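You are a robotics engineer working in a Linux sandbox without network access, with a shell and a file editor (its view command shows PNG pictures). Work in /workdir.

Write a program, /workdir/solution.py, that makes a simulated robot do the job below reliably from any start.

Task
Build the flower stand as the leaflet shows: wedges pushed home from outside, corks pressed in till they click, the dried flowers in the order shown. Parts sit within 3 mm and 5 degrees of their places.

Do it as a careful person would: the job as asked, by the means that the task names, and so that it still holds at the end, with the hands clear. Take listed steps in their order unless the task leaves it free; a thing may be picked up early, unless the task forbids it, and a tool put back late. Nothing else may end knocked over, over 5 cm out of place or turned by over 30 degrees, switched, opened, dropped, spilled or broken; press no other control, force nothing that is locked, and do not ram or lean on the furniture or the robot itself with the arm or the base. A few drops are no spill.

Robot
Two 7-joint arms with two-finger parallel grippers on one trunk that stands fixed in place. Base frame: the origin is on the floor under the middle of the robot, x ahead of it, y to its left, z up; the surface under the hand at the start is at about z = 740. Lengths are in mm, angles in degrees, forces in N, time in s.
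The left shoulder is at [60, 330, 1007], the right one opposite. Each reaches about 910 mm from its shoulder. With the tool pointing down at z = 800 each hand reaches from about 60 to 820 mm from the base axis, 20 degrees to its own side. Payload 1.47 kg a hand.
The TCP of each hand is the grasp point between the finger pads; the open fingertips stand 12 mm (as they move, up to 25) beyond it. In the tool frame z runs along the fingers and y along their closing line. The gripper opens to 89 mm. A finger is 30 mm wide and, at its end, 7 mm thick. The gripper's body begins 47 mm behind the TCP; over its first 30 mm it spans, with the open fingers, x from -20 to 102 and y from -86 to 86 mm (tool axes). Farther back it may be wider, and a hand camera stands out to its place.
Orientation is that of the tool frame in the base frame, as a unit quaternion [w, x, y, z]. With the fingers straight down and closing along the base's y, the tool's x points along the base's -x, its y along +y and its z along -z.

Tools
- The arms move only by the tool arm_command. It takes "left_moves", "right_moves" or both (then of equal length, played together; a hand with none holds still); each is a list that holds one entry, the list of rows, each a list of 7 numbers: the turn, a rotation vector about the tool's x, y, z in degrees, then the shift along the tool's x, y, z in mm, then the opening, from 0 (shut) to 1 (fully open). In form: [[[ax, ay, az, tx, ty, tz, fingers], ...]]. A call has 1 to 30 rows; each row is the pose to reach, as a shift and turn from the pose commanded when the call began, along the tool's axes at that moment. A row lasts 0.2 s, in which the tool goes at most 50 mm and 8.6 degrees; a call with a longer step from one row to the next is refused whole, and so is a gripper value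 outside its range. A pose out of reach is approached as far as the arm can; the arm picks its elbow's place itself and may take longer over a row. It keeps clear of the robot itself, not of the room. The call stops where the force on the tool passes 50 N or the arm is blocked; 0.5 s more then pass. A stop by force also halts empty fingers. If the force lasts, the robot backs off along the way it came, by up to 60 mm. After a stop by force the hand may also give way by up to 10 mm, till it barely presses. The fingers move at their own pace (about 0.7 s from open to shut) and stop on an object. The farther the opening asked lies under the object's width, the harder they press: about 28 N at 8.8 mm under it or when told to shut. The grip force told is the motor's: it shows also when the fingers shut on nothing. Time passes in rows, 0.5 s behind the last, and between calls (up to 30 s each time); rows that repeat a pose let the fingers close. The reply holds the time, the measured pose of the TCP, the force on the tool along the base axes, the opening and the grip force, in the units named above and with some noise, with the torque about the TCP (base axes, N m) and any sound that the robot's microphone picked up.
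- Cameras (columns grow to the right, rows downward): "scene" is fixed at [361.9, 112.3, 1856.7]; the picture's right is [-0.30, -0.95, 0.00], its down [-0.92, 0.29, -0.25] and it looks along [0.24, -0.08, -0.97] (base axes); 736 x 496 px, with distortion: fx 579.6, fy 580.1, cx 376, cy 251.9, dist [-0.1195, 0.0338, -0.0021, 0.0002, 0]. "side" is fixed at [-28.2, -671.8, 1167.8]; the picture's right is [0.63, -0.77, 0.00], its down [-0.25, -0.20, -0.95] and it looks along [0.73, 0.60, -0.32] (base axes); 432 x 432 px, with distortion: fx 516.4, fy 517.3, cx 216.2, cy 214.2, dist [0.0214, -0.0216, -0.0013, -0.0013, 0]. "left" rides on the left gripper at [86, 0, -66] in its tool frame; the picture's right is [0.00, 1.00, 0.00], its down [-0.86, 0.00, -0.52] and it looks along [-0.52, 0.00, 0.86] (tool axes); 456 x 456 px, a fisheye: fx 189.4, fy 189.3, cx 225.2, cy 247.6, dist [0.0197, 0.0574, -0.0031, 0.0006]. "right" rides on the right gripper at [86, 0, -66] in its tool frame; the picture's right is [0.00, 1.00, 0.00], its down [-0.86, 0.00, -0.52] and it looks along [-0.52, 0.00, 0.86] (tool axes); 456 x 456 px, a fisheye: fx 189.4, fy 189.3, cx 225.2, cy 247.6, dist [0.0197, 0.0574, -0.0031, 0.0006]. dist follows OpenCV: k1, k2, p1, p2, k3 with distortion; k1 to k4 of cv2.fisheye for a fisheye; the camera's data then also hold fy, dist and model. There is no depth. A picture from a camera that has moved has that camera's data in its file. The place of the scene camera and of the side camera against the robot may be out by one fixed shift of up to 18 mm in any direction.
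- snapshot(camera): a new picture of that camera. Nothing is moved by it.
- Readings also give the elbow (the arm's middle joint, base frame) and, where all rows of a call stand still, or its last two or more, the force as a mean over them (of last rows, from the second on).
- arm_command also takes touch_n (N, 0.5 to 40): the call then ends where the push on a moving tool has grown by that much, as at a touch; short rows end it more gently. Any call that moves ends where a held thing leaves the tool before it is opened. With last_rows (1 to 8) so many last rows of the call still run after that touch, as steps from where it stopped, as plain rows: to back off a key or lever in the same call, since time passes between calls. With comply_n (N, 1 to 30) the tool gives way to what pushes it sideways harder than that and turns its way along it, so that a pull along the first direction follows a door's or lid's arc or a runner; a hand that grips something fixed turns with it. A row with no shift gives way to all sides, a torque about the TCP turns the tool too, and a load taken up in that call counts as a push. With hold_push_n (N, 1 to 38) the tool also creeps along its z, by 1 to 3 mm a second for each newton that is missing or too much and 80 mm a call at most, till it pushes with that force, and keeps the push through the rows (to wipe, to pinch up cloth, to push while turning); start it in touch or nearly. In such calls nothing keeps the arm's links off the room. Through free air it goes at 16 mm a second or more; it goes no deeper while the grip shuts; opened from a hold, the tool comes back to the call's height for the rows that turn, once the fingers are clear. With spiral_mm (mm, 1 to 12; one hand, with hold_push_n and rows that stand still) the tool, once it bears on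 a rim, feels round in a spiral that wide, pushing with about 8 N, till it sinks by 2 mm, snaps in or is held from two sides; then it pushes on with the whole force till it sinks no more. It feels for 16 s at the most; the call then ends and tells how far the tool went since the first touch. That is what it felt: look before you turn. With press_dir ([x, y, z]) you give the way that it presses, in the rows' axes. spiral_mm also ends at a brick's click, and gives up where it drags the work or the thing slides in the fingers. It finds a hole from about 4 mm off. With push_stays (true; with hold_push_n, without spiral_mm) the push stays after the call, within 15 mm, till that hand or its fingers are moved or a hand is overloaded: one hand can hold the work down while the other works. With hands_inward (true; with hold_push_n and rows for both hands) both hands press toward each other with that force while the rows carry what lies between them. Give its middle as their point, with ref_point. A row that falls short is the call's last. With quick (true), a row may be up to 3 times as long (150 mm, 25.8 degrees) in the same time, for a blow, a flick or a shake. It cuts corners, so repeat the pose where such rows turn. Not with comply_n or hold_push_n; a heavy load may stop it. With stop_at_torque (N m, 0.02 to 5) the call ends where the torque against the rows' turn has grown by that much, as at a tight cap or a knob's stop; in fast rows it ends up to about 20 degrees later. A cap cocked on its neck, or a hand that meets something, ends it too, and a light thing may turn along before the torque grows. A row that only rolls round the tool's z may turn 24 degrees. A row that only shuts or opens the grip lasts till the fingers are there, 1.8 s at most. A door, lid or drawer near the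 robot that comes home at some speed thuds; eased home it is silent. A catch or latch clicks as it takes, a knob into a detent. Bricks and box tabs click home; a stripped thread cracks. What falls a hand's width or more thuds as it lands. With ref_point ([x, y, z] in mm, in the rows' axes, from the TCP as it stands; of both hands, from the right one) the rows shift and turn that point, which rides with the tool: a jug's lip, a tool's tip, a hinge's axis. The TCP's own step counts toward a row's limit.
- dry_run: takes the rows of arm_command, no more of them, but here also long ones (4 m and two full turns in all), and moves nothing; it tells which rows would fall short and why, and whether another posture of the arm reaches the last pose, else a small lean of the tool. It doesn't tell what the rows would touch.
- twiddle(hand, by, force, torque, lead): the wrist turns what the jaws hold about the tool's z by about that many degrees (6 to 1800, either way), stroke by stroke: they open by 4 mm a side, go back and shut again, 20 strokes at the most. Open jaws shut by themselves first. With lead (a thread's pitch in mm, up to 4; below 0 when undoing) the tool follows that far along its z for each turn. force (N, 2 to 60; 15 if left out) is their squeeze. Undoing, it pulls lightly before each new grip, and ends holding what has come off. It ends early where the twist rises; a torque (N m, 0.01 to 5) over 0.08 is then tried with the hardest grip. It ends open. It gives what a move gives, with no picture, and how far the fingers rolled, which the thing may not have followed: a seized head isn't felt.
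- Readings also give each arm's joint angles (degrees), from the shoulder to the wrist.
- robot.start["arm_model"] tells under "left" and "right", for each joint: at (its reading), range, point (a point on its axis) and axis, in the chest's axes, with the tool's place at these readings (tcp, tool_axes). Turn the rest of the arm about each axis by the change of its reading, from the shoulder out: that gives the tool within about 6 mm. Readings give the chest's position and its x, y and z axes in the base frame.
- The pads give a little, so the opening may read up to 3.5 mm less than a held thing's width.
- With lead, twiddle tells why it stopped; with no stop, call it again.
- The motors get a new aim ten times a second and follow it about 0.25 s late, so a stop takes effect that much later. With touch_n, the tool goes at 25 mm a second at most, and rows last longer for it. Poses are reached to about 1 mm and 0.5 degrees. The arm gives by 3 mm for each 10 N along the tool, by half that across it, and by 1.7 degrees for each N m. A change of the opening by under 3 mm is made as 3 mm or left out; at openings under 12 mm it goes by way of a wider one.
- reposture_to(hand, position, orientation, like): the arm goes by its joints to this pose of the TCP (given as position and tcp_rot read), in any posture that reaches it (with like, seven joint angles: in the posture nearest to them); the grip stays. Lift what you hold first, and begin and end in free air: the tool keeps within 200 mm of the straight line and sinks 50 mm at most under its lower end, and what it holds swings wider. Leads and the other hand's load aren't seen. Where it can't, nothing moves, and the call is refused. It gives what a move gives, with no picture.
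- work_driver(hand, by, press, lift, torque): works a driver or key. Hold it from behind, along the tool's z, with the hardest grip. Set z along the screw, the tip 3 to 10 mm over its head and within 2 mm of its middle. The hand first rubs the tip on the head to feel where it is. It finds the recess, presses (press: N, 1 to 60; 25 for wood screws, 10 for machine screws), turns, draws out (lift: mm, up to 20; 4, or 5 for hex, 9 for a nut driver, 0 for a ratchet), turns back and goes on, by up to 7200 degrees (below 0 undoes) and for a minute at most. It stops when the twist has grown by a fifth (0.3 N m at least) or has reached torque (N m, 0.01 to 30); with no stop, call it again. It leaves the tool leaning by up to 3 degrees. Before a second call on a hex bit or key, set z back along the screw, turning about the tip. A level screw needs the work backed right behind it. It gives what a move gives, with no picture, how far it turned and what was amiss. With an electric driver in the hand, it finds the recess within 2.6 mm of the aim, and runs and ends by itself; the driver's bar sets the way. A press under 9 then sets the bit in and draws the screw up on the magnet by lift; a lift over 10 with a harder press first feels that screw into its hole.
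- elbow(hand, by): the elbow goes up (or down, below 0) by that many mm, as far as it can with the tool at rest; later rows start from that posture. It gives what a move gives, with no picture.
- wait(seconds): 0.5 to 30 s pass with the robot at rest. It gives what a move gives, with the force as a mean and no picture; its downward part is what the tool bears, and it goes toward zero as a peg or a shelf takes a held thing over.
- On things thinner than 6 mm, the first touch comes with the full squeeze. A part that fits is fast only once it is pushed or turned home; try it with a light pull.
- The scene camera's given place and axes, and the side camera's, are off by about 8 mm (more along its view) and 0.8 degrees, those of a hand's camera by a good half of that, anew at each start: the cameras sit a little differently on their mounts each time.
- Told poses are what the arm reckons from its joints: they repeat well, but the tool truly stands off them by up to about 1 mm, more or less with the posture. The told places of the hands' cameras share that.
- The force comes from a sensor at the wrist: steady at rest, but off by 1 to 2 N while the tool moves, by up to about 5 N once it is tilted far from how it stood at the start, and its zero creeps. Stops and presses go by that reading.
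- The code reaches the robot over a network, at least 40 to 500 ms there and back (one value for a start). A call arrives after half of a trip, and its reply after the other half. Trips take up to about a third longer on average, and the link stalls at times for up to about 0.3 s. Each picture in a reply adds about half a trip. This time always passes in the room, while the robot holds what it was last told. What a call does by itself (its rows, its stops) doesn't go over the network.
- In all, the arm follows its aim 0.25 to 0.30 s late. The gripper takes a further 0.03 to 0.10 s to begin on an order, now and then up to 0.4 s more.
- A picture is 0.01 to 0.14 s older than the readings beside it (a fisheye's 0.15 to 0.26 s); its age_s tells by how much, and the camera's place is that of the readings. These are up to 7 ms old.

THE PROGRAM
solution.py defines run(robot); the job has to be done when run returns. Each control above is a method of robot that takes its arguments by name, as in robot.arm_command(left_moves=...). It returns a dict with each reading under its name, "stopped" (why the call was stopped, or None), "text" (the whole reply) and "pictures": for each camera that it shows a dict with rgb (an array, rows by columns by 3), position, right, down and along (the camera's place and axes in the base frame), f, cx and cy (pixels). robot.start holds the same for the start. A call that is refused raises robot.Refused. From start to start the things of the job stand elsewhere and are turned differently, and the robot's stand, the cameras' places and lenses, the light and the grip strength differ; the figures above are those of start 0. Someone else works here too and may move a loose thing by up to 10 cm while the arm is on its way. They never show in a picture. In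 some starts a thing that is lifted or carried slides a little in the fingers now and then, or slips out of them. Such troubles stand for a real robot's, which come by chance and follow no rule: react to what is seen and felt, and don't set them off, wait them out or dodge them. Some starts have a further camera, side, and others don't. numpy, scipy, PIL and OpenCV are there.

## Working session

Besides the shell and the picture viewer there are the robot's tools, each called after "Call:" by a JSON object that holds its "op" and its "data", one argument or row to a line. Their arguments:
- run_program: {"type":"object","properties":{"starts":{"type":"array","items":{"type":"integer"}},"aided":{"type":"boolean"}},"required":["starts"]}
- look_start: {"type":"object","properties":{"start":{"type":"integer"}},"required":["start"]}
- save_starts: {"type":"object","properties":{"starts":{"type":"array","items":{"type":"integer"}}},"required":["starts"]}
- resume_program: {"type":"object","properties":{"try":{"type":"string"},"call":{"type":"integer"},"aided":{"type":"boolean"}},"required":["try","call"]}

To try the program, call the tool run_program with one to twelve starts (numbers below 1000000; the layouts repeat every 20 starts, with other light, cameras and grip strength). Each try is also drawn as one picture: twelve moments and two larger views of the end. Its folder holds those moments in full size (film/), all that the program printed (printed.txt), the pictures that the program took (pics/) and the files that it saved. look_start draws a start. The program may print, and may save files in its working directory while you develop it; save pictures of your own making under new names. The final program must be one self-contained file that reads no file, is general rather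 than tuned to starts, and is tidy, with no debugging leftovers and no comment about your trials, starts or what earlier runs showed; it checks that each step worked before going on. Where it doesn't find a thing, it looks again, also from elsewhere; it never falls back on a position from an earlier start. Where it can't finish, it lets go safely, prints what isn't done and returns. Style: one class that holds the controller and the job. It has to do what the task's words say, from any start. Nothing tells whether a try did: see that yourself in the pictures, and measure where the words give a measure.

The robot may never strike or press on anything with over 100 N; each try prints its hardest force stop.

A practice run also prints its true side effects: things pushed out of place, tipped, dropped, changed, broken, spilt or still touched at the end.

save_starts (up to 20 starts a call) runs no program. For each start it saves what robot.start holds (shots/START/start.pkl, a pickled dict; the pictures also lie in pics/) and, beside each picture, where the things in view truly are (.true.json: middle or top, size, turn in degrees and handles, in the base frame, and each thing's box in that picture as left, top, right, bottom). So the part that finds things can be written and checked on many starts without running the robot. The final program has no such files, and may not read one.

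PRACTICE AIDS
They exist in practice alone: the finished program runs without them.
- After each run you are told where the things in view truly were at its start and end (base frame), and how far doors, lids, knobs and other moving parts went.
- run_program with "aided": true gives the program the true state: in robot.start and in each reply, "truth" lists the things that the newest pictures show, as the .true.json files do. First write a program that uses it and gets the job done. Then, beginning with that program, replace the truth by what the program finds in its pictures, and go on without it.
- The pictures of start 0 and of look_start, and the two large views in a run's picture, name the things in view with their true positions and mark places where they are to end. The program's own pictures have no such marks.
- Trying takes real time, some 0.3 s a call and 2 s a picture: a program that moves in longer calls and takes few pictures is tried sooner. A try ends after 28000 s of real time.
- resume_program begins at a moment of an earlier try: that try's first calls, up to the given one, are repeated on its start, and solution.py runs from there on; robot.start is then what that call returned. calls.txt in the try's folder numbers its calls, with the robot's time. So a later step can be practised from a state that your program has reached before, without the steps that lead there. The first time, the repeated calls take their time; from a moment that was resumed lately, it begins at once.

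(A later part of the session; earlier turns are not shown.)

```bash
cd /workdir; W=210 ./lg.py 19 157 0 720 j T | grep -v "^ sight\|^#.* sight\| repost " | cut -c1-210 | head -120
```

```text
440 #1 r r1 [576. -209.8 772.8] l0 J [21 28 -9 114 7 38 8] F [0.3, -1.6, 2.1] T [-0.05, -0.02, 0.0] w 34.8
442 #2 r r7 [575.6 -210.2 831.6] l0 J [22 21 -9 113 5 46 10] T [0.04, 0.04, 0.0] w 48.0
447 #3 r r18 [577.2 -223.3 832.1] l25 J [17 24 -15 110 38 56 58] T [0.1, -0.01, 0.01] w 88.8
#4Lr 453 #5 r r24 [560. -221.1 830.8] l0 J [16 18 -4 118 2 44 -29] T [0.02, 0.03, 0.0] w 88.8
#6Lr 459 #7 r r24 [594.5 -208.2 830.9] l0 J [-3 25 17 108 -10 48 -161] T [0.08, 0.0, 0.0] w 88.8
#8Lr  k1 tray parts tray [0.63] [-0.2 0.2 0.]
 search wedge 168 127 [576.4 -210.1 752.1] fill 0.87 edges 0.58 False
 inspect wedge (576.4 -210.1 752.1) y23 t91 ERR[0.4 -0.1 1.1 y0 t1]
 way out wedge 1729 [inf 11.4 10. 10.3 11.6 14.3 11.5 11.8 11.9 9.9 9.1 9.5 9.7] ['sign']
 way out sign 949 [1.] []
 PLAN sign left seat None cost 20.9 grasp 2 [550. -220. 763.] park [487. 377. 740.]
477 #9 r r22 [456.8 -423. 1010.7] l6 J [-12 -13 2 123 -6 71 -74] T [0.01, 0.0, 0.0] w 88.8
482 #10 r r22 [260.9 -459.8 1079.9] l0 J [-36 -47 2 136 1 90 0] T [0.05, -0.05, 0.01] w 88.8
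488 #11 l r22 [577.6 248.4 1051.] l11 J [3 4 10 101 -10 70 -58] T [-0.02, 0.02, 0.01] w 66.4
493 #12 l r22 [526.5 -220.2 844.2] l20 J [39 52 24 67 -42 57 -106] T [-0.02, 0.04, 0.01] w 66.4
#13Ll  k2 confirm sign edges 0.51 fill 0.82 moved 1.0
 confirm sign (550.7 -219.6 762.8) y-92 t0L ERR[0.7 0.4 -0.2 y-2 t0]
496 #14 l r13 t3 [548.3 -219.1 785.4] l20 J [39 60 23 63 -44 53 -108] T [0.01, 0.03, 0.02] w 66.4
498 #15 l r1 [548.2 -219.3 785.8] l20 J [39 60 23 63 -44 53 -108] T [0.01, 0.0, 0.03] w 56.0
499 #16 l r3 [548.1 -219.2 791.1] l20 J [39 59 23 63 -44 53 -108] T [0.01, 0.03, 0.03] w 56.0
 lifted [0. -0.3 -0.3] [0.03 -0.01 0.02] twist 0.02
501 #17 l r5 [547.6 -219.6 831.1] l20 J [39 56 24 62 -42 57 -110] T [-0.01, 0.04, 0.01] w 56.0
503 #18 l r5 [548.5 -220.4 931.4] l20 J [40 52 26 54 -39 68 -115] T [-0.01, 0.04, 0.02] w 56.0
509 #21 l r7 [489.4 377.7 802.7] l20 J [-6 22 -2 116 3 62 4] T [0.02, 0.03, 0.0] w 56.0
511 #22 l r6 t3 [490.4 377.8 777.5] l20 J [-6 24 -2 116 4 59 4] T [0.01, 0.02, 0.01] w 56.0 TOUCH6
514 #23 l r7 [509.6 382.7 834.] l20 J [-6 22 -2 110 3 69 4] T [-0.06, 0.01, 0.04] w 66.0
520 #24 l r24 [476.1 387.4 835.5] l25 J [-5 -2 -7 148 48 26 85] T [-0.02, 0.01, 0.0] w 88.8
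#25Ll 525 #26 l r20 [500.5 387. 835.] l25 J [-9 22 -4 110 13 72 20] T [-0.01, 0.01, 0.01] w 88.8
#27Ll 530 #28 l r19 [496. 363.3 835.7] l25 J [-1 15 6 121 -25 62 -40] T [-0.02, 0.03, 0.03] w 88.8
#29Ll  k3 tray rail tray [0.6] [0.9 -1.8 0.]
 search sign 98 83 [487.9 377.2 755.] fill 0.82 edges 0.56 True
 inspect sign (487.9 377.2 755.0) y106 t0L ERR[-0.1 0.2 0.0 y-0 t0]
 way out wedge 1705 [12. 12.7 13.1 12.6 11.7 13. 12.8 13.3 12.2 11.8 12.6 12.] []
 PLAN wedge right seat None cost 63.9 grasp 68 loose [576. -210. 752.] park [493. 51. 743.]
541 #30 r r19 [588.7 -204.5 837.3] l12 J [-5 33 23 94 -15 68 1] T [0.09, 0.02, -0.02] w 27.6
#31Lr  k4 confirm wedge edges 0.63 fill 0.78 moved 0.3
 confirm wedge (576.5 -210.2 751.8) y23 t91 ERR[0.5 -0.2 0.8 y0 t1]
545 #32 r r14 t3 [577.6 -210.1 779.] l12 J [-5 36 22 100 -17 59 2] T [0.06, 0.03, -0.02] w 27.6 TOUCH14
546 #33 r r4 t2 [577.9 -209.9 779.] l12 J [-5 36 22 99 -17 59 2] T [0.03, 0.03, 0.0] w 27.6 TOUCH3
548 #34 r r1 [577.8 -209.8 779.1] l12 J [-5 36 22 100 -17 59 2] T [0.05, 0.03, -0.01] w 20.0
549 #35 r r3 [577.5 -210.1 783.4] l12 J [-5 36 22 100 -16 60 2] T [-0.01, 0.04, -0.01] w 20.0
 lifted [0.1 0.7 0.] [-0.1 0.02 0.01] twist 0.01
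551 #36 r r5 [577.4 -210.1 824.5] l12 J [-5 32 23 98 -15 65 1] T [0.03, 0.02, -0.01] w 20.0
552 #37 r r1 [577.3 -210.1 824.3] l12 J [-5 32 23 98 -15 65 1] T [0.0, 0.0, 0.0] w 20.0
557 #38 l r20 [259.8 459.8 1080.3] l0 J [-22 -48 -6 136 -5 91 8] T [-0.04, 0.06, 0.02] w 88.8
559 #39 r r5 [577.4 -210.1 924.2] l12 J [-6 25 24 91 -11 78 -2] T [-0.03, -0.03, 0.0] w 20.0
563 #41 r r6 [484.3 44.3 795.4] l13 J [46 36 -1 96 -12 57 -52] T [-0.01, -0.01, 0.01] w 20.0
565 #42 r r7 t3 [483.9 45.3 771.3] l13 J [46 38 -1 96 -12 54 -52] T [0.03, 0.01, 0.01] w 20.0 TOUCH7
567 #43 r r7 [481.3 58.9 830.] l13 J [46 34 0 92 -12 62 -52] T [-0.03, -0.04, 0.01] w 28.0
570 #44 r r11 [472.5 53. 825.] l25 J [50 29 1 104 -33 52 -67] T [0.04, 0.02, 0.02] w 88.8
#45Lr 575 #46 r r21 [468.6 31.2 823.6] l0 J [47 24 -6 110 4 46 -1] T [-0.01, 0.02, 0.0] w 88.8
#47Lr 582 #48 r r26 [480.6 27.6 824.8] l25 J [52 20 -15 122 50 28 96] T [0.03, 0.0, 0.01] w 88.8
#49Lr  k5 search wedge 85 74 [483.9 43.6 743.8] fill 0.86 edges 0.59 False
 inspect wedge (483.9 43.6 743.8) y104 t91 ERR[-0.1 -0.4 0.8 y0 t1]
 PLAN wedge left seat None cost 33.2 grasp 32 [484. 44. 744.] park [487. -255. 740.]
591 #50 r r24 [260.2 -460.1 1079.1] l0 J [12 -55 -25 135 -20 97 30] T [-0.02, 0.05, 0.0] w 88.8
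597 #51 l r22 [464.5 304.4 989.1] l2 J [11 -13 -6 127 -4 66 -63] T [-0.01, 0.02, 0.02] w 46.4
602 #52 l r22 [474.5 40.8 825.6] l1 J [26 18 10 120 -6 42 -126] T [-0.05, 0.04, 0.02] w 46.4
#53Ll  k6 confirm wedge edges 0.70 fill 0.71 moved 0.6
 confirm wedge (484.1 44.2 743.8) y104 t91 ERR[0.1 0.2 0.8 y0 t1]
606 #54 l r13 t3 [476.9 42. 765.9] l1 J [26 25 9 121 -8 34 -125] T [-0.02, 0.0, 0.01] w 46.4
607 #55 l r2 t2 [476.6 42.3 764.9] l1 J [26 25 9 121 -8 34 -125] T [-0.02, 0.01, 0.02] w 46.4
608 #56 l r1 [476.6 42.2 765.1] l1 J [26 25 9 121 -8 34 -125] T [0.0, 0.06, 0.02] w 38.0
609 #57 l r3 [477.4 41.8 769.6] l1 J [26 25 9 121 -8 34 -125] T [-0.08, 0.02, 0.01] w 38.0
 lifted [-0.2 0.1 0.] [-0.03 -0.02 -0.01] twist 0.00
611 #58 l r5 [476.6 41.7 809.8] l1 J [25 20 11 120 -7 40 -126] T [0.0, 0.03, 0.02] w 38.0
613 #59 l r7 [476.6 41.1 960.] l1 J [23 7 13 110 -3 62 -129] T [0.01, 0.02, 0.02] w 38.0
622 #62 l r9 [469.4 -245.2 785.6] l82 J [98 63 -40 93 -103 38 164] T [-0.01, -0.01, 0.04] w 38.0
625 #63 l r7 t3 [471.2 -244.8 760.5] l82 J [96 67 -39 91 -102 40 165] T [0.01, 0.0, 0.03] w 38.0 TOUCH7
627 #64 l r7 [413.6 -226.3 768.7] l82 J [104 61 -38 101 -101 45 166] T [-0.02, -0.02, 0.02] w 46.0
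629 #65 l r5 [413.9 -226.4 869.4] l82 J [108 46 -43 108 -102 42 158] T [0.03, 0.06, 0.09] w 46.0
640 #69 r r16 [487.1 -231.2 830.2] l0 J [20 6 -8 134 2 40 92] T [-0.06, -0.04, 0.0] w 88.8
#70Lr 646 #71 r r24 [502.3 -240.9 831.3] l25 J [12 24 5 107 -12 72 -17] T [0.03, 0.02, -0.01] w 88.8
#72Lr 650 #73 r r17 [482.9 -237.7 831.5] l25 J [11 5 10 138 -42 41 -66] T [-0.03, -0.01, 0.02] w 88.8
#74Lr  k7 tray parts tray [0.57] [-0.3 0.7 0.]
 search wedge 82 60 [490.4 -250. 750.1] fill 0.69 edges 0.48 True
 inspect wedge (490.4 -250.0 750.1) y-108 t0L ERR[0.4 -0.0 0.1 y-0 t0]
 PLAN wedge right seat 0 cost 3.5 grasp 8 [490. -250. 750.]
656 #75 r r14 [477.9 -287.6 828.3] l15 J [-3 2 4 142 26 34 -92] T [-0.09, 0.02, 0.0] w 16.4
#76Lr  k8 confirm wedge edges 0.76 fill 0.75 moved 0.5
 confirm wedge (490.1 -250.4 750.1) y-108 t0L ERR[0.1 -0.4 0.1 y-0 t0]
660 #77 r r13 t3 [483.3 -272.6 770.7] l15 J [-2 12 7 142 32 24 -97] T [-0.08, 0.03, 0.0] w 16.4
661 #78 r r1 [482.9 -272.6 770.4] l15 J [-2 12 7 142 32 24 -97] T [-0.04, 0.06, 0.0] w 6.4
662 #79 r r3 [482.7 -273.8 775.5] l15 J [-2 11 6 142 32 24 -96] T [-0.05, 0.04, 0.0] w 6.4
 lifted [0.1 -0.1 -0.6] [0.04 0.02 0.] twist 0.00
664 #80 r r5 [482.7 -273.1 815.7] l15 J [-2 4 5 142 27 31 -91] T [-0.03, 0.02, 0.0] w 6.4
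668 #81 r r16 [685.3 -59.1 863.] l15 J [13 55 11 52 6 77 -105] T [-0.02, -0.04, -0.01] w 6.4
#82Lr  k9 slid 0.70 0.75 [0.8 -1.1 -1.7] [0. -3.2 -0.]
670 #83 r r5 [680.5 -51.2 867.7] l15 J [14 54 11 53 6 77 -104] T [0.02, 0.06, 0.01] w 6.4
672 #84 r r9 t2.5 [680.4 -51.3 860.6] l15 J [14 55 11 54 6 76 -104] T [-0.07, 0.02, 0.01] w 6.4 TOUCH7
673 #85 r r1 [681.6 -50.6 862.9] l15 J [14 55 11 53 6 76 -104] T [-0.06, 0.04, 0.01] w 6.4
675 #86 r r6 t5 [669.2 -35. 861.9] l15 J [15 52 12 58 5 73 -103] F [2.1, -2.5, 1.2] T [-0.01, 0.09, 0.03] w 6.4
#87Lr  k10 slid 0.62 0.63 [-0.2 0.3 -0.2] [-0. 0.4 -0.]
 wedge out 23.8 rise 0.1 [0. 0.]
677 #88 r r3 [676.3 -46.3 861.7] l15 J [14 53 12 56 5 74 -104] T [-0.06, 0.0, 0.01] w 6.4
#89Lr  k11 slid 0.70 0.76 [1. -1.4 -2.2] [0. -3.9 0.]
678 #90 r r1 [681.4 -50.5 863.5] l15 J [14 55 12 52 5 77 -104] T [-0.12, 0.08, 0.03] w 6.4
#91Lr  k12 slid 0.71 0.76 [1.1 -1.6 -2.] [0. -3.9 0.]
681 #92 r r6 [674.9 -42. 867.] l15 J [14 53 12 55 5 75 -103] T [-0.02, 0.01, 0.0] w 6.4
683 #93 r r9 t2.5 [675.3 -42.3 860.6] l15 J [14 54 12 56 5 74 -104] T [-0.05, 0.01, 0.01] w 6.4 TOUCH8
684 #94 r r1 [675.3 -42.5 862.8] l15 J [14 54 12 56 5 75 -104] T [-0.05, -0.04, -0.01] w 6.4
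686 #95 r r6 t5 [663.8 -23.7 861.2] l14 J [16 53 12 57 5 74 -102] T [-0.04, -0.03, 0.0] w 6.4
#96Lr  k13 slid 0.17 0.22 [-1.4 2.1 -1.8] [-0. -2. 0.]
 wedge out 5.8 rise -0.1 [0. 0.]
689 #97 r r7 [672.4 -36.6 919.4] l14 J [15 53 12 47 5 83 -101] T [-0.03, 0.02, 0.0] w 16.0
 check wedg 0.59/0.34
694 #99 r r18 [635.9 -12.1 906.8] l15 J [34 29 -7 92 7 44 -9] T [-0.01, -0.03, -0.01] w 58.0
 check wedg 0.55/0.42
 pinch out 6.4
697 #101 r r8 t4 [643.5 -6.8 867.9] l15 J [34 34 -6 92 7 39 -10] T [0.0, 0.01, -0.01] w 58.0
703 #102 r r1 [643.5 -6.8 868.1] l15 J [34 34 -6 92 7 39 -9] T [-0.05, 0.0, -0.01] w 30.0
705 #103 r r7 [630.4 -15.6 926.7] l15 J [34 26 -6 93 6 45 -9] T [-0.03, -0.02, 0.0] w 58.0
 pinched 30.0
 check wedg 0.49/-0.09
 SETBACK debug time limit
712 #105 r r23 [258.3 -457.5 1082.6] l0 J [0 -52 -18 136 -14 94 22] T [-0.08, 0.02, 0.0] w 58.0
```

```bash
cd /workdir; grep -h "SETBACK" runs/0{08,09,10,11,12,13,14,16}_*/log.txt 2>/dev/null | sed 's/^ *[0-9.]* SETBACK //' | sort | uniq -c | sort -rn | head -40; grep -n "wrist_force" mock.py | cut -c1-260
```

```text
     44 it found no way there; nothing moved
     39 no way was found to move the tube
     25 the stand is not to be made out
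     23 the dark rail does not go in
     21 the hand did not get there
     17 the cork is not where it was
     14 the tube is not where it was
     14 the cork did not click
     13 the fingers missed the cork
     12 debug time limit
     10 no way was found to move the lavender
      9 the wedge is not where it was
      9 the wedge is not home
      9 the stand or the load has moved
      9 the post slipped out of the fingers
      9 the fingers missed the wedge
      8 the wedge slipped out of the fingers
      8 no way was found to move the pale rail
      8 no way was found to move the bunny tail
      7 the sign is not where it was
      7 the cork slipped out of the fingers
      6 the wedge is not in its seat
      6 no way was found to move the post
      5 the tube is not in its seat
      5 the tube does not go in
      5 the hand met something on its way
      5 the bunny tail does not go in
      5 no way was found to move the cork
      4 there is no clear way
      4 the pale rail slipped out of the fingers
      4 the fingers missed the tube
      3 the dark rail slipped out of the fingers
      3 no way was found to move the globe amaranth
      2 the tube slipped out of the fingers
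      2 the stand has moved
      2 the sign does not go in
      2 the lavender is not where it was
      2 the cork does not go in
      2 the billy button is not where it was
      1 tube, tube, wedge not found
92:            o.update({h+'_position':s.T[h][:3,3].round(1).tolist(),h+'_tcp_rot':np.roll(Rotation.from_matrix(s.T[h][:3,:3]).as_quat(),1).round(4).tolist(),h+'_wrist_force':[0,0,0],h+'_grip_width':round(s.w[h],1),h+'_joint angles':s.q[h].round(1).tolist()})
```

```bash
cd /workdir; ls; sed -n 85,100p mock.py; cat build.py; cat m2.sh
```

```text
__pycache__
build.py
cam.py
dev.py
exp_kin.py
exp_phys.py
exp_survey.py
explore1.py
lg.py
m2.sh
mkphys.py
mock.py
mont.py
pics
py
replay.py
run2.sh
runs
shots
solution.py
src
src_bak1
src_bak10
src_bak2
src_bak3
src_bak4
src_bak5
src_bak6
src_bak7
src_bak8
src_bak9
start0
tmp
truth.py
        return [dict(name=N.get(t.kind,t.kind),centre=carry(t.pose,(t.shape.corners.min(0)+t.shape.corners.max(0))/2),yaw=heading(t.pose[:,0]),tilt=np.degrees(np.arccos(np.clip(t.pose[2,2],-1,1)))) for t in s.things]
    def wait(s,seconds): s.enter(); s.t+=seconds; return s.reply()
    def snapshot(s,camera):
        s.enter(); s.t+=.4; o=dict(pictures={camera:s.picture(camera)},truth=s.truth()); s.cpu=time.process_time(); return o
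    def reply(s,stopped=None,**more):
        o=dict(stopped=stopped,time=s.t,**more)
        for h in HANDS:
            o.update({h+'_position':s.T[h][:3,3].round(1).tolist(),h+'_tcp_rot':np.roll(Rotation.from_matrix(s.T[h][:3,:3]).as_quat(),1).round(4).tolist(),h+'_wrist_force':[0,0,0],h+'_grip_width':round(s.w[h],1),h+'_joint angles':s.q[h].round(1).tolist()})
        s.k.state=o; s.cpu=time.process_time(); return o
    def stand(s): return [s.plinth]+[t for t in s.things if t.seat is not None]
    def near_seat(s,t,P):
        if t.kind not in STEPS: return None
        st=STEPS[t.kind]; u=unit(st.entry)
        for k,seat in enumerate(st.seats):
            if any(o.seat==k and o.kind==t.kind and o is not t for o in s.things): continue
            off=inverse(s.plinth.pose@seat)@P; a=off[:3,3]@u
import glob,sys,os,re
def build(final=False):
    out=''
    for f in sorted(glob.glob('/workdir/src/[0-9]*.py')):
        n=os.path.basename(f)
        if final and 'dbg' in n: continue
        s=open(f).read()
        if final: s=''.join(l for l in s.splitlines(True) if '#DBG' not in l)
        out+=s
    return out
if __name__=='__main__':
    open('/workdir/solution.py','w').write(build('final' in sys.argv))
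#!/bin/bash
# m2.sh "options" starts...
o=$1; shift; a=(); b=(); i=0; for x in "$@"; do if ((i%2)); then b+=($x); else a+=($x); fi; ((i++)); done
python3 mock.py $o "${a[@]}" > tmp/o1.txt 2>&1 &
sleep 1; python3 mock.py $o "${b[@]}" > tmp/o2.txt 2>&1; wait; cat tmp/o1.txt tmp/o2.txt
```

```bash
cd /workdir; sed -i "s/h+'_wrist_force':\[0,0,0\],h+'_grip_width'/h+'_wrist_force':[0,0,0],h+'_wrist_torque':[0,0,0],h+'_grip_width'/" mock.py; python3 build.py; python3 tmp/lint.py; time ./m2.sh fast 0 21 22 23 24 25 | cut -c1-400
```

```text
once: ['run', '__init__']
2304 lines
The flower stand is built.
== 0: sim 1097s cpu 73 real 94 calls 461 missing [] out [-0.1, 0.2] parks 2
    
    
The flower stand is built.
== 22: sim 820s cpu 46 real 60 calls 376 missing [] out [-0.2, 0.0] parks 0
    
    
The flower stand is built.
== 24: sim 881s cpu 56 real 73 calls 394 missing [] out [0.2, -0.0] parks 1
    
    
The flower stand is built.
== 21: sim 1101s cpu 58 real 77 calls 479 missing [] out [-0.2, -0.1] parks 2
    220 fell short right [ 579. -183.  889.] [ -9.   4.  23. 133.   5.  19. 163.]
    
The flower stand is built.
== 23: sim 1083s cpu 59 real 77 calls 453 missing [] out [-0.2, 0.2] parks 2
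    349 HIT gripper/table [ 444. -268.  764.]
    349.7 the fingers did not get the wedge
The flower stand is built.
== 25: sim 1293s cpu 90 real 113 calls 539 missing [] out [0.1, 0.1] parks 5
    350 HIT gripper/table [480. -13. 767.]
    
real	4m29.472s
user	8m3.330s
sys	0m6.530s
```

```bash
cd /workdir; wc -l src/*; cat src/60_job.py
```

```text
   107 src/00_head.py
   140 src/10_build.py
    84 src/12_kit.py
    37 src/14_tint.py
    60 src/15_free.py
   115 src/17_grasp.py
    15 src/25_init.py
    70 src/30_arm.py
   219 src/32_move.py
   217 src/40_see.py
   254 src/45_find.py
    94 src/50_world.py
   243 src/52_track.py
   260 src/55_plan.py
   418 src/60_job.py
    63 src/80_dbg.py
     4 src/90_run.py
    22 src/91_dbgrun.py
  2422 total

    # ------------------------------------------------------------ taking and putting

    def close_on(self, hand, grasp, goal, floor=0.0):
        """Goes from the stand-off to a grasp and shuts the fingers; returns whether they hold that width.

        Fingertips that would end just above the floor of a thin thing feel for it first.
        """
        if self.feel(hand, 3, goal @ shift(z=-40), goal) < 2.5 or self.feel(hand, 4, goal) < 2.5:
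            gap = carry(self.tool(hand), oblong(30, grasp.width, fingertip(grasp.width)))[:, 2].min() - floor
            if 0.5 < gap < 4:
                self.go(hand, moved(self.tool(hand), -gap * Z), pace=1, touch_n=2)
            self.grip(hand, grasp.shut)
            if max(grasp.least, grasp.shut + 1) < self.width(hand) < grasp.width + 3:
                return True
        self.let_go(hand, grasp.opening)
        return False

    def let_go(self, hand, opening):
        self.load, self.openings[hand], tool = None, opening, self.tool(hand)
        self.go(hand, tool, tool, tool @ shift(z=-STAND_OFF), pace=16)

    def comes_free(self, hand, grasp, force, torque):
        """Lifts what the fingers hold a little; returns whether just a part hangs on them, or else lets go of it.

        The force and torque are those of the empty hand. It first gives way to the twist of a part that is jammed.
        """
        tool, twist = self.tool(hand), (self.torque(hand) - torque)[2]
        eased = [about(tool[:3, 3], turn(Z, 7 * np.sign(twist))) @ tool] * bool(abs(twist) > 0.3)
        self.go(hand, *eased, moved([tool, *eased][-1], 5 * Z), pace=2.6)
        self.log('lifted', (self.force(hand) - force).round(1), (self.torque(hand) - torque).round(2), 'twist %.2f' % twist)  #DBG
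        if (force - self.force(hand))[2] < 3 and norm(self.torque(hand) - torque) < 0.35:
            return True
        self.go(hand, moved(self.tool(hand), -4.5 * Z), pace=2.6)
        self.let_go(hand, grasp.opening)
        return False

    def pick(self, move):
        thing, hand, grasp = move.thing, move.hand, move.grasp
        thing.pose, self.openings[hand] = move.pose, grasp.opening
        self.confirm(thing, self.look_from(hand, thing.pose @ grasp.pose @ shift(z=-STAND_OFF)))
        goal, floor = thing.pose @ grasp.pose, self.relief(self.known(thing))[0].ravel()[cells(self.middle(thing))]
        thin = thing.kind in ('wedge', 'sign', *FLOWERS) and abs(thing.pose[2, 2]) < 0.5
        empty = self.force(hand), self.torque(hand)
        held = self.close_on(hand, grasp, goal, floor * thin)
        taken = grasp.pose @ pose((inverse(goal) @ self.tool(hand))[:3, 3] * (1, 0, 1))
        if not (held and self.comes_free(hand, grasp, *empty)):
            thing.misses += 1
            self.lose(thing)
            raise RuntimeError(f'the fingers did not get the {thing.kind}')
        self.load = Record(thing=thing, hand=hand, grasp=Record(**{**vars(grasp), 'pose': taken}), taken=taken,
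                           handicap=0, missed=False)
        thing.home, thing.misses = False, 0
        self.go(hand, moved(self.tool(hand), 40 * Z), pace=12)
        if grasp.shut:
            self.grip(hand, 0)

    def park(self, move):
        """Puts the load down on the table, to be taken in another way."""
        thing, hand, grasp = self.load.thing, self.load.hand, self.load.grasp
        goal = move.place @ grasp.pose
        self.travel(hand, moved(goal, 25 * Z))
        self.feel(hand, 3, moved(goal, -5 * Z))
        self.let_go(hand, grasp.opening)
        self.lose(thing)

    def aim(self, move, short, aside=0.0):
        """The tool's pose with the load so far short of its seat."""
        return self.seat_pose(move.thing.kind, move.seat, short) @ shift(y=aside) @ move.symmetry @ self.load.grasp.pose

    def stand_in_view(self, hand, tool):
        """How many of the stand's edge samples the camera would see with the loaded tool at this pose."""
        lens = self.robot.start['pictures'][hand]
        view = Record(pose=tool @ self.mounts[hand], lens=lens, rgb=lens['rgb'],
                      gripper=Record(pose=tool, shape=gripper_shape(round(self.width(hand)))))
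        return sum(self.visible_edges(view, thing, self.known(thing, self.load.thing)).trust.sum()
                   for thing in self.stand())

    def sight_from_beside(self, hand):
        """Holds the load to one side, and if need be higher or farther back, for the camera to see the stand."""
        tool, heights = self.tool(hand), self.relief(self.obstacles())[-1]
        shifts = np.array([side * tool[:3, 1] + away for away in (0, 90 * Z, -90 * tool[:3, 2]) for side in (-60, 60)])
        ways = np.array([[moved(tool, share * by) for share in (0.3, 0.5, 0.75, 1)] for by in shifts])
        costs = self.reach_costs(hand, ways[:, -1], heights) + norm(shifts) / 8
        costs += [max(0, 130 - self.stand_in_view(hand, way[-1])) / 6 for way in ways]
        costs[[self.headroom(heights, way, self.bulk(hand)).min() < 3 for way in ways]] = np.inf
        self.log('beside', costs.round(1), [round(self.stand_in_view(hand, way[-1])) for way in ways])  #DBG
        if costs.min() < np.inf:
            self.follow(hand, ways[costs.argmin(), -1])
        self.sight([self.look(hand)])
        self.follow(hand, tool)

    def line_up(self, move):
        """Looks and corrects till the load hangs before its seat."""
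        hand, start = move.hand, norm(STEPS[move.thing.kind].entry)
        for _ in range(4):
            if 'rail' in move.thing.kind or not self.sight([self.look(hand)]):
                self.sight_from_beside(hand)
            if apart(self.tool(hand), self.aim(move, start)) < 2.5:
                return
            if apart(self.tool(hand), self.aim(move, start)) > 12:
                raise RuntimeError('the stand or the load has moved')
            self.go(hand, self.aim(move, start))

    def lower_in(self, move, attempt, aside):
        """Lowers the load into its seat; returns whether it went in, or else lifts it off the rim.

        A rail that lands on one post swings in the fingers under a light push, so it is first dipped a little only.
        """
        hand, kind, short = move.hand, move.thing.kind, move.grasp.short
        start, across = norm(STEPS[kind].entry), unit(np.cross(self.tool(hand)[:3, 1], Z))
        aside = aside @ (across, np.cross(Z, across))
        over, dipped, goal = (moved(self.aim(move, height), aside) for height in (start - 7, start - 16, short or -3))
        self.go(hand, over, pace=5)
        unloaded, left, enough = self.force(hand)[2], np.inf, {'tube': 15, 'sign': 7.5 - short}.get(kind, 7.5)
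        if 'rail' not in kind or self.feel(hand, 4, dipped) < 2.5 and self.force(hand)[2] < unloaded + 1.3:
            left = self.feel(hand, 3 if kind in FLOWERS else 5, goal)
            if left > 6 and kind not in FLOWERS:
                left = self.feel(hand, 7, goal)
            if left > enough and attempt % 2 and kind in ('post', 'sign'):
                self.push_down(hand, 7, spiral_mm=3)
                self.go(hand, moved(self.tool(hand), 3.5 * Z))
                left = self.tool(hand)[2, 3] - goal[2, 3]
        self.log('lowered', move.thing.kind, 'left %.1f' % left, aside.round(1))  #DBG
        no_tube = kind == 'cork' and left < 1.2
        if left < enough and not no_tube:
            return True
        self.go(hand, moved(self.tool(hand), (over[2, 3] + 7 - self.tool(hand)[2, 3]) * Z), pace=15)
        if no_tube:
            self.lose(self.holder(kind, move.seat))
            raise RuntimeError('there is no tube under the cork')
        return False

    def stands_out(self, wedge, seat):
        """How far a wedge is from being home."""
        return (inverse(self.seat_pose('wedge', seat)) @ wedge.pose)[0, 3]

    def slide_in(self, move, aside):
        """Slides a wedge into its post; returns whether it went in, or else draws it back.

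        Its tip first feels for the top of the rail. The stand yields before a wedge that misses, so it is the camera
        that tells.
        """
        hand, load, way = move.hand, self.load, self.seat_pose('wedge', move.seat)[:3, 0]
        over = self.aim(move, 28, aside[0])
        self.go(hand, moved(self.tool(hand), 5 * Z), moved(over, 5 * Z), pace=5)
        if self.go(hand, moved(over, -8 * Z), pace=1.5, touch_n=2.5) > 1.5:
            load.taken = load.grasp.pose = shift(z=(self.tool(hand) - over)[2, 3] + 2) @ load.grasp.pose
        rise = (self.aim(move, 28, aside[0]) - over)[2, 3]  #DBG
        before, goal = (moved(self.aim(move, short, aside[0]), aside[1] * Z) for short in (28, move.grasp.short))
        self.go(hand, before, pace=5)
        self.feel(hand, 5, moved(before, -way), goal)
        self.sight([self.look(hand)], *[moved(self.plinth.pose, -pushed * way) for pushed in range(4, 30, 4)])
        out = self.stands_out(move.thing, move.seat)
        self.log('wedge out %.1f rise %.1f' % (out, rise), aside)  #DBG
        if out > 9.5:
            self.go(hand, moved(self.tool(hand), (38 - out) * (way + Z / 16)), pace=10)
        return out <= 9.5

    def seat(self, move):
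        """Puts the load in its seat, lets go of it and makes sure that it stays there."""
        thing, hand = move.thing, move.hand
        self.travel(hand, self.aim(move, norm(STEPS[thing.kind].entry)))
        for attempt, aside in enumerate(STEPS[thing.kind].asides):
            self.line_up(move)
            if self.slide_in(move, aside) if thing.kind == 'wedge' else self.lower_in(move, attempt, aside):
                break
            self.load.missed = True
        else:
            self.load.handicap += 30
            raise RuntimeError(f'the {thing.kind} does not go in')
        self.load, thing.seat, thing.clear = None, move.seat, False
        thing.short = self.stands_out(thing, move.seat) if thing.kind == 'wedge' else 0
        self.let_go(hand, 2 * thing.shape.corners[:, 0].max() + 5 if thing.kind in FLOWERS else move.grasp.opening)
        self.check_seated([thing], [self.look(hand)])

    # ------------------------------------------------------------ the steps

    def drag(self, posts, *shunned):
        """Slides the plinth, by one of the posts in it, to where both hands can work on it, if there is a way."""
        plan = self.plan_drag(posts, shunned)
        if not plan:
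            return
        hand, post, grasp, grip, way = plan.hand, plan.post, plan.grasp, plan.grip, plan.way
        self.log('drag', hand, way[0][:2, 3].round(), round(heading(way[0][:, 0])), way[-1][:2, 3].round(), round(heading(way[-1][:, 0])), 'cost %.1f %.1f' % (plan.cost, grasp.cost))  #DBG
        self.openings[hand] = grasp.opening
        self.rest(other_hand(hand))
        self.sight([self.look_from(hand, self.plinth.pose @ grip @ shift(z=-STAND_OFF))])
        if apart(self.plinth.pose, way[0]) > 5:
            raise RuntimeError('the stand has moved')
        if not self.close_on(hand, grasp, self.plinth.pose @ grip):
            self.lose(post)
            raise RuntimeError('the fingers missed the post')
        start = self.tool(hand)
        self.go(hand, *[moved(place @ grip, (start - place @ grip)[2, 3] * Z) for place in way[1:]], pace=25)
        for thing in self.stand():
            thing.pose = self.tool(hand) @ inverse(start) @ thing.pose
        self.let_go(hand, grasp.opening)
        self.check_seated([post], [self.look(hand)])

    def choose_site(self, post):
        self.drag([post])
        post.home = True

    def work_on(self, thing, options, *left_out):
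        """Brings a hand over a seated part; returns it with its grasp and the pose at which it does its work."""
        symmetries = thing.shape.symmetries
        hand, grasp, k = self.best_hold(self.seat_pose(thing.kind, thing.seat) @ symmetries, options,
                                        self.relief(self.known(thing, *left_out)))
        self.openings[hand], grip = grasp.opening, symmetries[k] @ grasp.pose
        goal = self.seat_pose(thing.kind, thing.seat) @ grip
        self.check_seated([thing], [self.look_from(hand, goal @ shift(z=-40))])
        if apart(goal, self.seat_pose(thing.kind, thing.seat) @ grip) > 12:
            raise RuntimeError('the stand has moved')
        return hand, grasp, self.seat_pose(thing.kind, thing.seat) @ grip

    def pinch(self, wedge):
        """Pushes a wedge home, with one finger on its head and the other behind the post.

        That may jolt the other wedge loose, which therefore gets a second push.
        """
        hand, grasp, goal = self.work_on(wedge, PINCHES, self.holder('wedge', wedge.seat))
        if wedge.short > 3 or self.stands_out(wedge, wedge.seat) > 3:
            for other in self.of_kind('wedge'):
                if other.home:
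                    other.short, other.home = 2.5, False
        self.log('pinch out %.1f' % self.stands_out(wedge, wedge.seat))  #DBG
        if self.feel(hand, 4, goal @ shift(z=-25), goal) < 2.5:
            self.grip(hand, 0)
            for _ in range(3):
                if self.width(hand) > 31.5:
                    self.grip(hand, self.width(hand) + 6)
                    self.grip(hand, 0)
        width = self.width(hand)
        self.let_go(hand, grasp.opening)
        self.log('pinched', width)  #DBG
        if width < 27:
            self.lose(wedge)
        if not 27 <= width < 31.5:
            raise RuntimeError('the wedge is not home')
        wedge.short, wedge.home = 0, True
        self.check_seated([wedge], [self.look(hand)])

    def behind_posts_taken(self):
        return any(tube.seat is not None for tube in self.of_kind('tube'))

    def nudge(self, wedge):
        """Pushes a wedge in with the edge of one finger, where it stands too far out to pinch or tubes are in the way.

        The push goes so far that the stand yields; the last look at the stand tells whether it has worked.
        """
        hand, grasp, beside = self.work_on(wedge, NUDGES)
        down = self.feel(hand, 4, beside) < 2.5
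        if down:
            self.feel(hand, 5, moved(beside, -(NUDGE + 2.5) * self.seat_pose('wedge', wedge.seat)[:3, 0]))
            self.go(hand, blend(self.tool(hand), beside, 0.4), pace=8)
        self.let_go(hand, grasp.opening)
        if not down:
            raise RuntimeError('the finger did not get beside the wedge')
        wedge.short, wedge.home = (0, True) if self.behind_posts_taken() else (3, False)
        self.jolted = [other for other in self.jolted if other is not wedge]

    def press(self, cork):
        """Presses a cork in, ever harder, till it clicks, and aims against the way in which the push bends the arm.

        The snap jolts the wedges, so each is down for up to two nudges at the end.
        """
        hand, _, goal = self.work_on(cork, PRESSES)
        self.clicked, self.jolted, last = False, 2 * self.of_kind('wedge'), 0
        if self.feel(hand, 3, moved(goal, 15 * Z), moved(goal, -4 * Z)) < 8:
            inward = unit((self.shoulder(hand) - goal[:3, 3]) * (1, 1, 0))
            for force in (16, 27, 38):
                if not self.clicked:
                    self.push_down(hand, force, 0.15 * (force - last) * inward)
                    last = force
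            if not self.clicked:
                self.go(hand, moved(self.tool(hand), -6 * Z), moved(self.tool(hand), -6 * Z), pace=1)
        self.go(hand, moved(self.tool(hand), 0.5 * last * Z), moved(self.tool(hand), (30 + 0.5 * last) * Z), pace=10)
        self.log('pressed', last, self.clicked)  #DBG
        if not self.clicked:
            raise RuntimeError('the cork did not click')
        cork.home = True

    def fetch(self, things):
        """Brings one of these parts to a seat, or a stage nearer to it, or out of the way."""
        if any(map(self.doubt, things)):
            return
        for parks in (0, 250):
            move = min((self.plan(thing, parks) for thing in things), key=lambda move: move.cost + 8 * move.pose[2, 2])
            if move.cost < DETOUR + 4:
                break
        if not self.load and (move.cost > 3 * DETOUR or move.thing.misses > 1):
            other = min(map(self.way_out, things), key=lambda move: move.cost)
            move = other if other.cost < np.inf else move
            if self.doubt(move.thing):
                return
        self.log('PLAN', move.thing.kind, move.hand, 'seat', move.seat, 'cost %.1f' % move.cost, 'grasp', [g is move.grasp for g in GRASPS[move.thing.kind] + [move.grasp]].index(True), 'loose' * (move.grasp.least == 2), self.middle(move.thing).round(), 'park %s' % move.place[:3, 3].round() if move.seat is None else '')  #DBG
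        if move.cost == np.inf:
            for thing in things:
                thing.clear = False
            if not self.load:
                self.drag([post for post in self.of_kind('post') if post.seat is not None], move.thing)
            raise RuntimeError(f'no way was found to move the {move.thing.kind}')
        if not self.load:
            self.pick(move)
        (self.park if move.seat is None else self.seat)(move)

    def doubt(self, thing):
        """Has a thing looked at closely, with its like beside it, unless it is upright and not tiny; tells if so."""
        plain = thing.kind != 'wedge' and thing.pose[2, 2] > 0.99 and (thing.level or thing.kind in FLOWERS)
        if self.load or thing.clear or plain:
            return False
        place = self.middle(thing)
        for other in self.known(*self.stand()):
            if other.kind == thing.kind and norm(self.middle(other) - place) < 40:
                self.lose(other)
        return True

    def sight_wedge(self, wedge, views):
        """Finds how far a seated wedge stands out, by fitting it to the views from several depths."""
        fits = []
        for short in (0, 5, 10, 15):
            wedge.pose = self.seat_pose('wedge', wedge.seat, short)
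            free = freedom([wedge], wedge.pose, *STEPS['wedge'].slack)
            edges = self.agreement(self.fit([wedge], views, [free], FINE_STAGES, self.known(wedge)), [wedge])
            fits.append((edges + 0.3 * self.fill(wedge, views) - 0.1 * (short > 0), self.stands_out(wedge, wedge.seat)))
        wedge.short = max(0, max(fits)[1])

    def check_stand(self):
        """Looks at the whole stand from two sides, and makes sure that every part is in its place."""
        hand, tools = self.vantages(HANDS, carry(self.plinth.pose, (0, -15, 90)), 2, (25, 45), (115, 160, 210))
        views, wedges = [self.look_from(hand, tool) for tool in tools], self.of_kind('wedge')
        self.sight(views)
        for wedge in wedges:
            self.sight_wedge(wedge, views)
        self.check_seated(self.stand()[1:], views)
        self.log('wedges', np.round([(wedge.short, self.stands_out(wedge, wedge.seat), getattr(wedge, 'seen', 0)) for wedge in wedges], 1).tolist())  #DBG
        self.jolted = [wedge for wedge in wedges if wedge.short > 2]
        if self.jolted:
            raise RuntimeError('a wedge is not home')

    def clutter(self):
        """The loose parts that lie on the plinth or lean on it."""
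        to_plinth = inverse(self.plinth.pose)
        return [thing for thing in self.known(*self.stand()) if thing.kind in STEPS
                and (np.abs(carry(to_plinth @ thing.pose, thing.shape.cloud)[:, :2]) < (120, 48)).all(1).any()]

    def open_step(self):
        """The kind of part that the leaflet asks for next, and the seated part of it that isn't yet home."""
        for kind in STEPS:
            loose = [thing for thing in self.of_kind(kind) if thing.seat is not None and not thing.home
                     and kind in ('post', 'wedge', 'cork')]
            if loose or self.free_seats(kind):
                return kind, (loose or [None])[0]
        return None, None

    def next_step(self):
        """Does what is next to do; returns whether the stand is done."""
        lost = [thing for thing in self.things if thing.pose is None and thing.last is not None]
        kind, loose = self.open_step()
        due = [thing for thing in self.known(*self.stand()) if thing.kind == kind]
        if self.load:
            self.fetch([self.load.thing])
        elif self.plinth.pose is None or any(thing.kind in FLAT_THINGS for thing in lost):
            self.survey()
        elif lost:
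            self.inspect(lost[0])
        elif kind and not (loose or due):
            self.survey()
        elif self.clutter():
            self.fetch(self.clutter())
        elif loose:
            push = self.nudge if self.behind_posts_taken() or loose.short > 10.5 else self.pinch
            {'post': self.choose_site, 'wedge': push, 'cork': self.press}[kind](loose)
        elif kind:
            self.fetch(due)
        elif self.jolted:
            self.nudge(self.jolted.pop())
        else:
            self.check_stand()
            return True
        return False

    def withdraw(self):
        """Puts down what a hand still holds, and takes both hands clear."""
        for hand in HANDS * 2:
            try:
                if self.load:
                    move = self.plan(self.load.thing, 250)
                    self.park(move) if move.cost < np.inf else self.set_down()
                self.rest(hand)
            except Exception as trouble:
                print('While withdrawing:', trouble)

    def set_down(self):
        hand = self.load.hand
        self.feel(hand, 3, moved(self.tool(hand), (TABLE - self.tool(hand)[2, 3]) * Z))
        self.let_go(hand, self.load.grasp.opening)

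    def build(self):
        done, trouble = False, 'too many steps'
        for _ in range(200):
            try:
                done = self.next_step()
            except Exception as setback:
                self.setbacks, trouble = self.setbacks + 1, setback
                self.log('SETBACK', setback, *[] if type(setback) is RuntimeError else ['CRASH', __import__('traceback').format_exc()])  #DBG
                if self.load:
                    self.load.handicap += 6
            if done or self.setbacks > 25:
                break
        self.setbacks, self.giving_up = 0, True
        self.withdraw()
        if done:
            print('The flower stand is built.')
        else:
            left = [kind for kind in STEPS if self.free_seats(kind) or kind == self.open_step()[0]]
            print(f'Not done: {", ".join(left) or "the last check"} ({trouble}).')
```

```bash
cd /workdir; time ./m2.sh "fast trouble" 26 27 28 29 | cut -c1-400; rm -rf src_bak11; cp -r src src_bak11; cat src/80_dbg.py src/91_dbgrun.py src/90_run.py
```

```text
The flower stand is built.
== 26: sim 1132s cpu 92 real 112 calls 478 missing [] out [-0.0, -0.1] parks 4
    97 slid post | 388 OPEN HIT gripper/table | 388 HIT gripper/table [459. 233. 767.] | 474 OPEN HIT gripper/table
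    
The flower stand is built.
== 28: sim 1022s cpu 60 real 77 calls 446 missing [] out [-0.0, -0.3] parks 2
    553 slid tube
    
Not done: lavender, billy button, globe amaranth, bunny tail, sign (lavender not found).
== 27: sim 1327s cpu 85 real 105 calls 562 missing ['lavender', 'billy button', 'globe amaranth', 'bunny tail', 'sign'] out [2.9, 2.2] parks 3
    182 moved plinth | 1011 slipped lavender
    1012.2 the lavender slipped out of the fingers | 1040.6 no camera gets a view | 1093.5 no camera gets a view | 1150.5 no camera gets a view | 1206.5 no camera gets a view | 1262.8 no camera gets a view | 1317.2 no camera gets a view | 1317.2 lavender not found
The flower stand is built.
== 29: sim 1474s cpu 117 real 142 calls 582 missing [] out [-0.2, 0.1] parks 7
    374 OPEN HIT gripper/table | 374 HIT gripper/table [720. 141. 767.] | 437 HIT gripper/table [ 771. -309.  767.] | 507 OPEN HIT gripper/table | 1255 HIT gripper/table [ 772. -304.  766.] | 1275 OPEN HIT gripper/table | 1275 HIT gripper/table [654.  88. 766.] | 1364 HIT gripper/table [723. 146. 765.]
    

    def log(self, *words):
        if not hasattr(self, 'file'):
            self.file = open('log.txt', 'w')
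        print('%6.1f' % self.state['time'], *words, file=self.file, flush=True)

    def after_call(self, control, arguments):
        s = self.state
        self.calls = getattr(self, 'calls', 0) + 1
        hand = arguments.get('hand') or [k for k in arguments if k.endswith('_moves')][0][:-6]
        rows = arguments.get(hand + '_moves', [[]])[0]
        extra = {k: v for k, v in arguments.items() if k in ('touch_n', 'hold_push_n', 'spiral_mm')}
        tool = self.tool(hand)
        self.log('   #%d' % self.calls, hand[0], 'rows%d' % len(rows) if rows else 'repost', *['%s=%s' % kv for kv in extra.items()], np.round(tool[:3, 3], 1), 'lean %.0f' % np.degrees(np.arccos(np.clip(-tool[2, 2], -1, 1))), 'J', np.round(self.joints(hand)).astype(int), 'F', s[hand + '_wrist_force'], 'T', s.get(hand + '_wrist_torque'), 'w', self.width(hand), (s['stopped'] or '')[:110], s.get('heard') or '')

    def look(self, hand):
        reply = self.robot.snapshot(camera=hand)
        self.calls = getattr(self, 'calls', 0) + 1
        view = self.take_view(hand, reply['pictures'][hand])
        view.call, view.width = self.calls, self.width(hand)
        tr = reply.get('truth') or []
        tr = tr['things'] if isinstance(tr, dict) and 'things' in tr else tr
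        if isinstance(tr, dict):
            tr = [t for v in tr.values() for t in (v['things'] if isinstance(v, dict) else v)]
        view.truth = tr
        self.log('   #%d' % self.calls, 'look', hand)
        return view

    def keep(self, tag, views, **more):
        import pickle
        if not hasattr(self, 'kept'):
            self.kept, self.count = open('kept.pkl', 'wb'), 0
        self.count += 1
        self.truth = [t for view in views for t in getattr(view, 'truth', [])]
        strip = lambda t: {k: v for k, v in vars(t).items() if k != 'shape'}
        index = lambda thing: [thing is t for t in self.things].index(True)
        if 'thing' in more:
            more['thing'] = index(more['thing'])
        pickle.dump(dict(tag=tag, n=self.count, more=more, things=[strip(t) for t in self.things], edge=self.edge, breadth=self.breadth, mounts=self.mounts, whites=self.whites,
                         state={k: v for k, v in self.state.items() if k not in ('pictures', 'truth')}, openings=self.openings,
                         load=self.load and dict(thing=index(self.load.thing), hand=self.load.hand, taken=self.load.taken, grasp=vars(self.load.grasp), handicap=self.load.handicap, missed=self.load.missed),
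                         views=[dict(hand=v.hand, call=getattr(v, 'call', 0), tool=v.gripper.pose, width=getattr(v, 'width', 89), truth=getattr(v, 'truth', []),
                                     lens={k: x for k, x in v.lens.items() if k != 'rgb'}) for v in views]), self.kept)
        self.kept.flush()
        self.log('  keep', self.count, tag)

    def report(self, tag, things):
        names = {'plinth': 'stand plinth', 'post': 'stepped post', 'tube': 'glass tube', 'sign': 'slate sign', **{f: f + ' stem' for f in FLOWERS}}
        words = []
        for thing in things:
            if thing.pose is None:
                words.append(thing.kind + ' LOST')
                continue
            corners = thing.shape.corners
            centre, tilt = carry(thing.pose, (corners.min(0) + corners.max(0)) / 2), np.degrees(np.arccos(np.clip(thing.pose[2, 2], -1, 1)))
            word = '%s (%.1f %.1f %.1f) y%.0f t%.0f%s' % (thing.kind, *centre, heading(thing.pose[:, 0]), tilt, 'L' if thing.level else '')
            true = [t for t in self.truth if t['name'] == names.get(thing.kind, thing.kind)]
            if true:
                t = min(true, key=lambda t: norm(centre - t['centre']))
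                n = 360 / len(thing.shape.symmetries)
                word += ' ERR[%.1f %.1f %.1f y%.0f t%.0f]' % (*(centre - t['centre']), (heading(thing.pose[:, 0]) - t['yaw'] + n / 2) % n - n / 2 if n > 20 and tilt < 45 else 0, tilt - t['tilt'])
            words.append(word)
        self.log(' ', tag, ' | '.join(words))


LIMIT = 1900


def run(robot):
    import traceback, time
    builder = StandBuilder(robot)
    step = builder.next_step
    def limited():
        if builder.state['time'] > LIMIT or builder.setbacks > 10:
            builder.setbacks = np.inf
            raise RuntimeError('debug time limit')
        return step()
    builder.next_step = limited
    try:
        builder.build()
    except Exception:
        builder.log(traceback.format_exc())
        print('CRASH', traceback.format_exc()[-300:])
    builder.log('END cpu %.0f' % time.process_time())
    print('t', builder.state['time'], 'setbacks', open('log.txt').read().count('SETBACK'))


def run(robot):
    StandBuilder(robot).build()
real	4m9.540s
user	7m6.272s
sys	0m6.764s
```

```bash
cd /workdir; W=220 ./lg.py m 27 995 1110 q | head -70; grep -n "slipped" mock.py | head
```

```text
1008 lifted [0 0 0] [0 0 0] twist 0.00
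1010 MOCK slipped lavender
1012 SETBACK the lavender slipped out of the fingers
1023 REFUSED right [260. -460. 1080.] [485. -367. 1102.] [8. -53. -23. 135. -18. 96. 27.] [2. -12. -8. 108. 3. 81. 60.] 2
1041 SETBACK no camera gets a view
1094 SETBACK no camera gets a view
214:            if s.rng.random()<.5: s.held=None; s.drop(t); s.w[h]=0; s.note('slipped',t.kind); return s.reply('left the tool')
```

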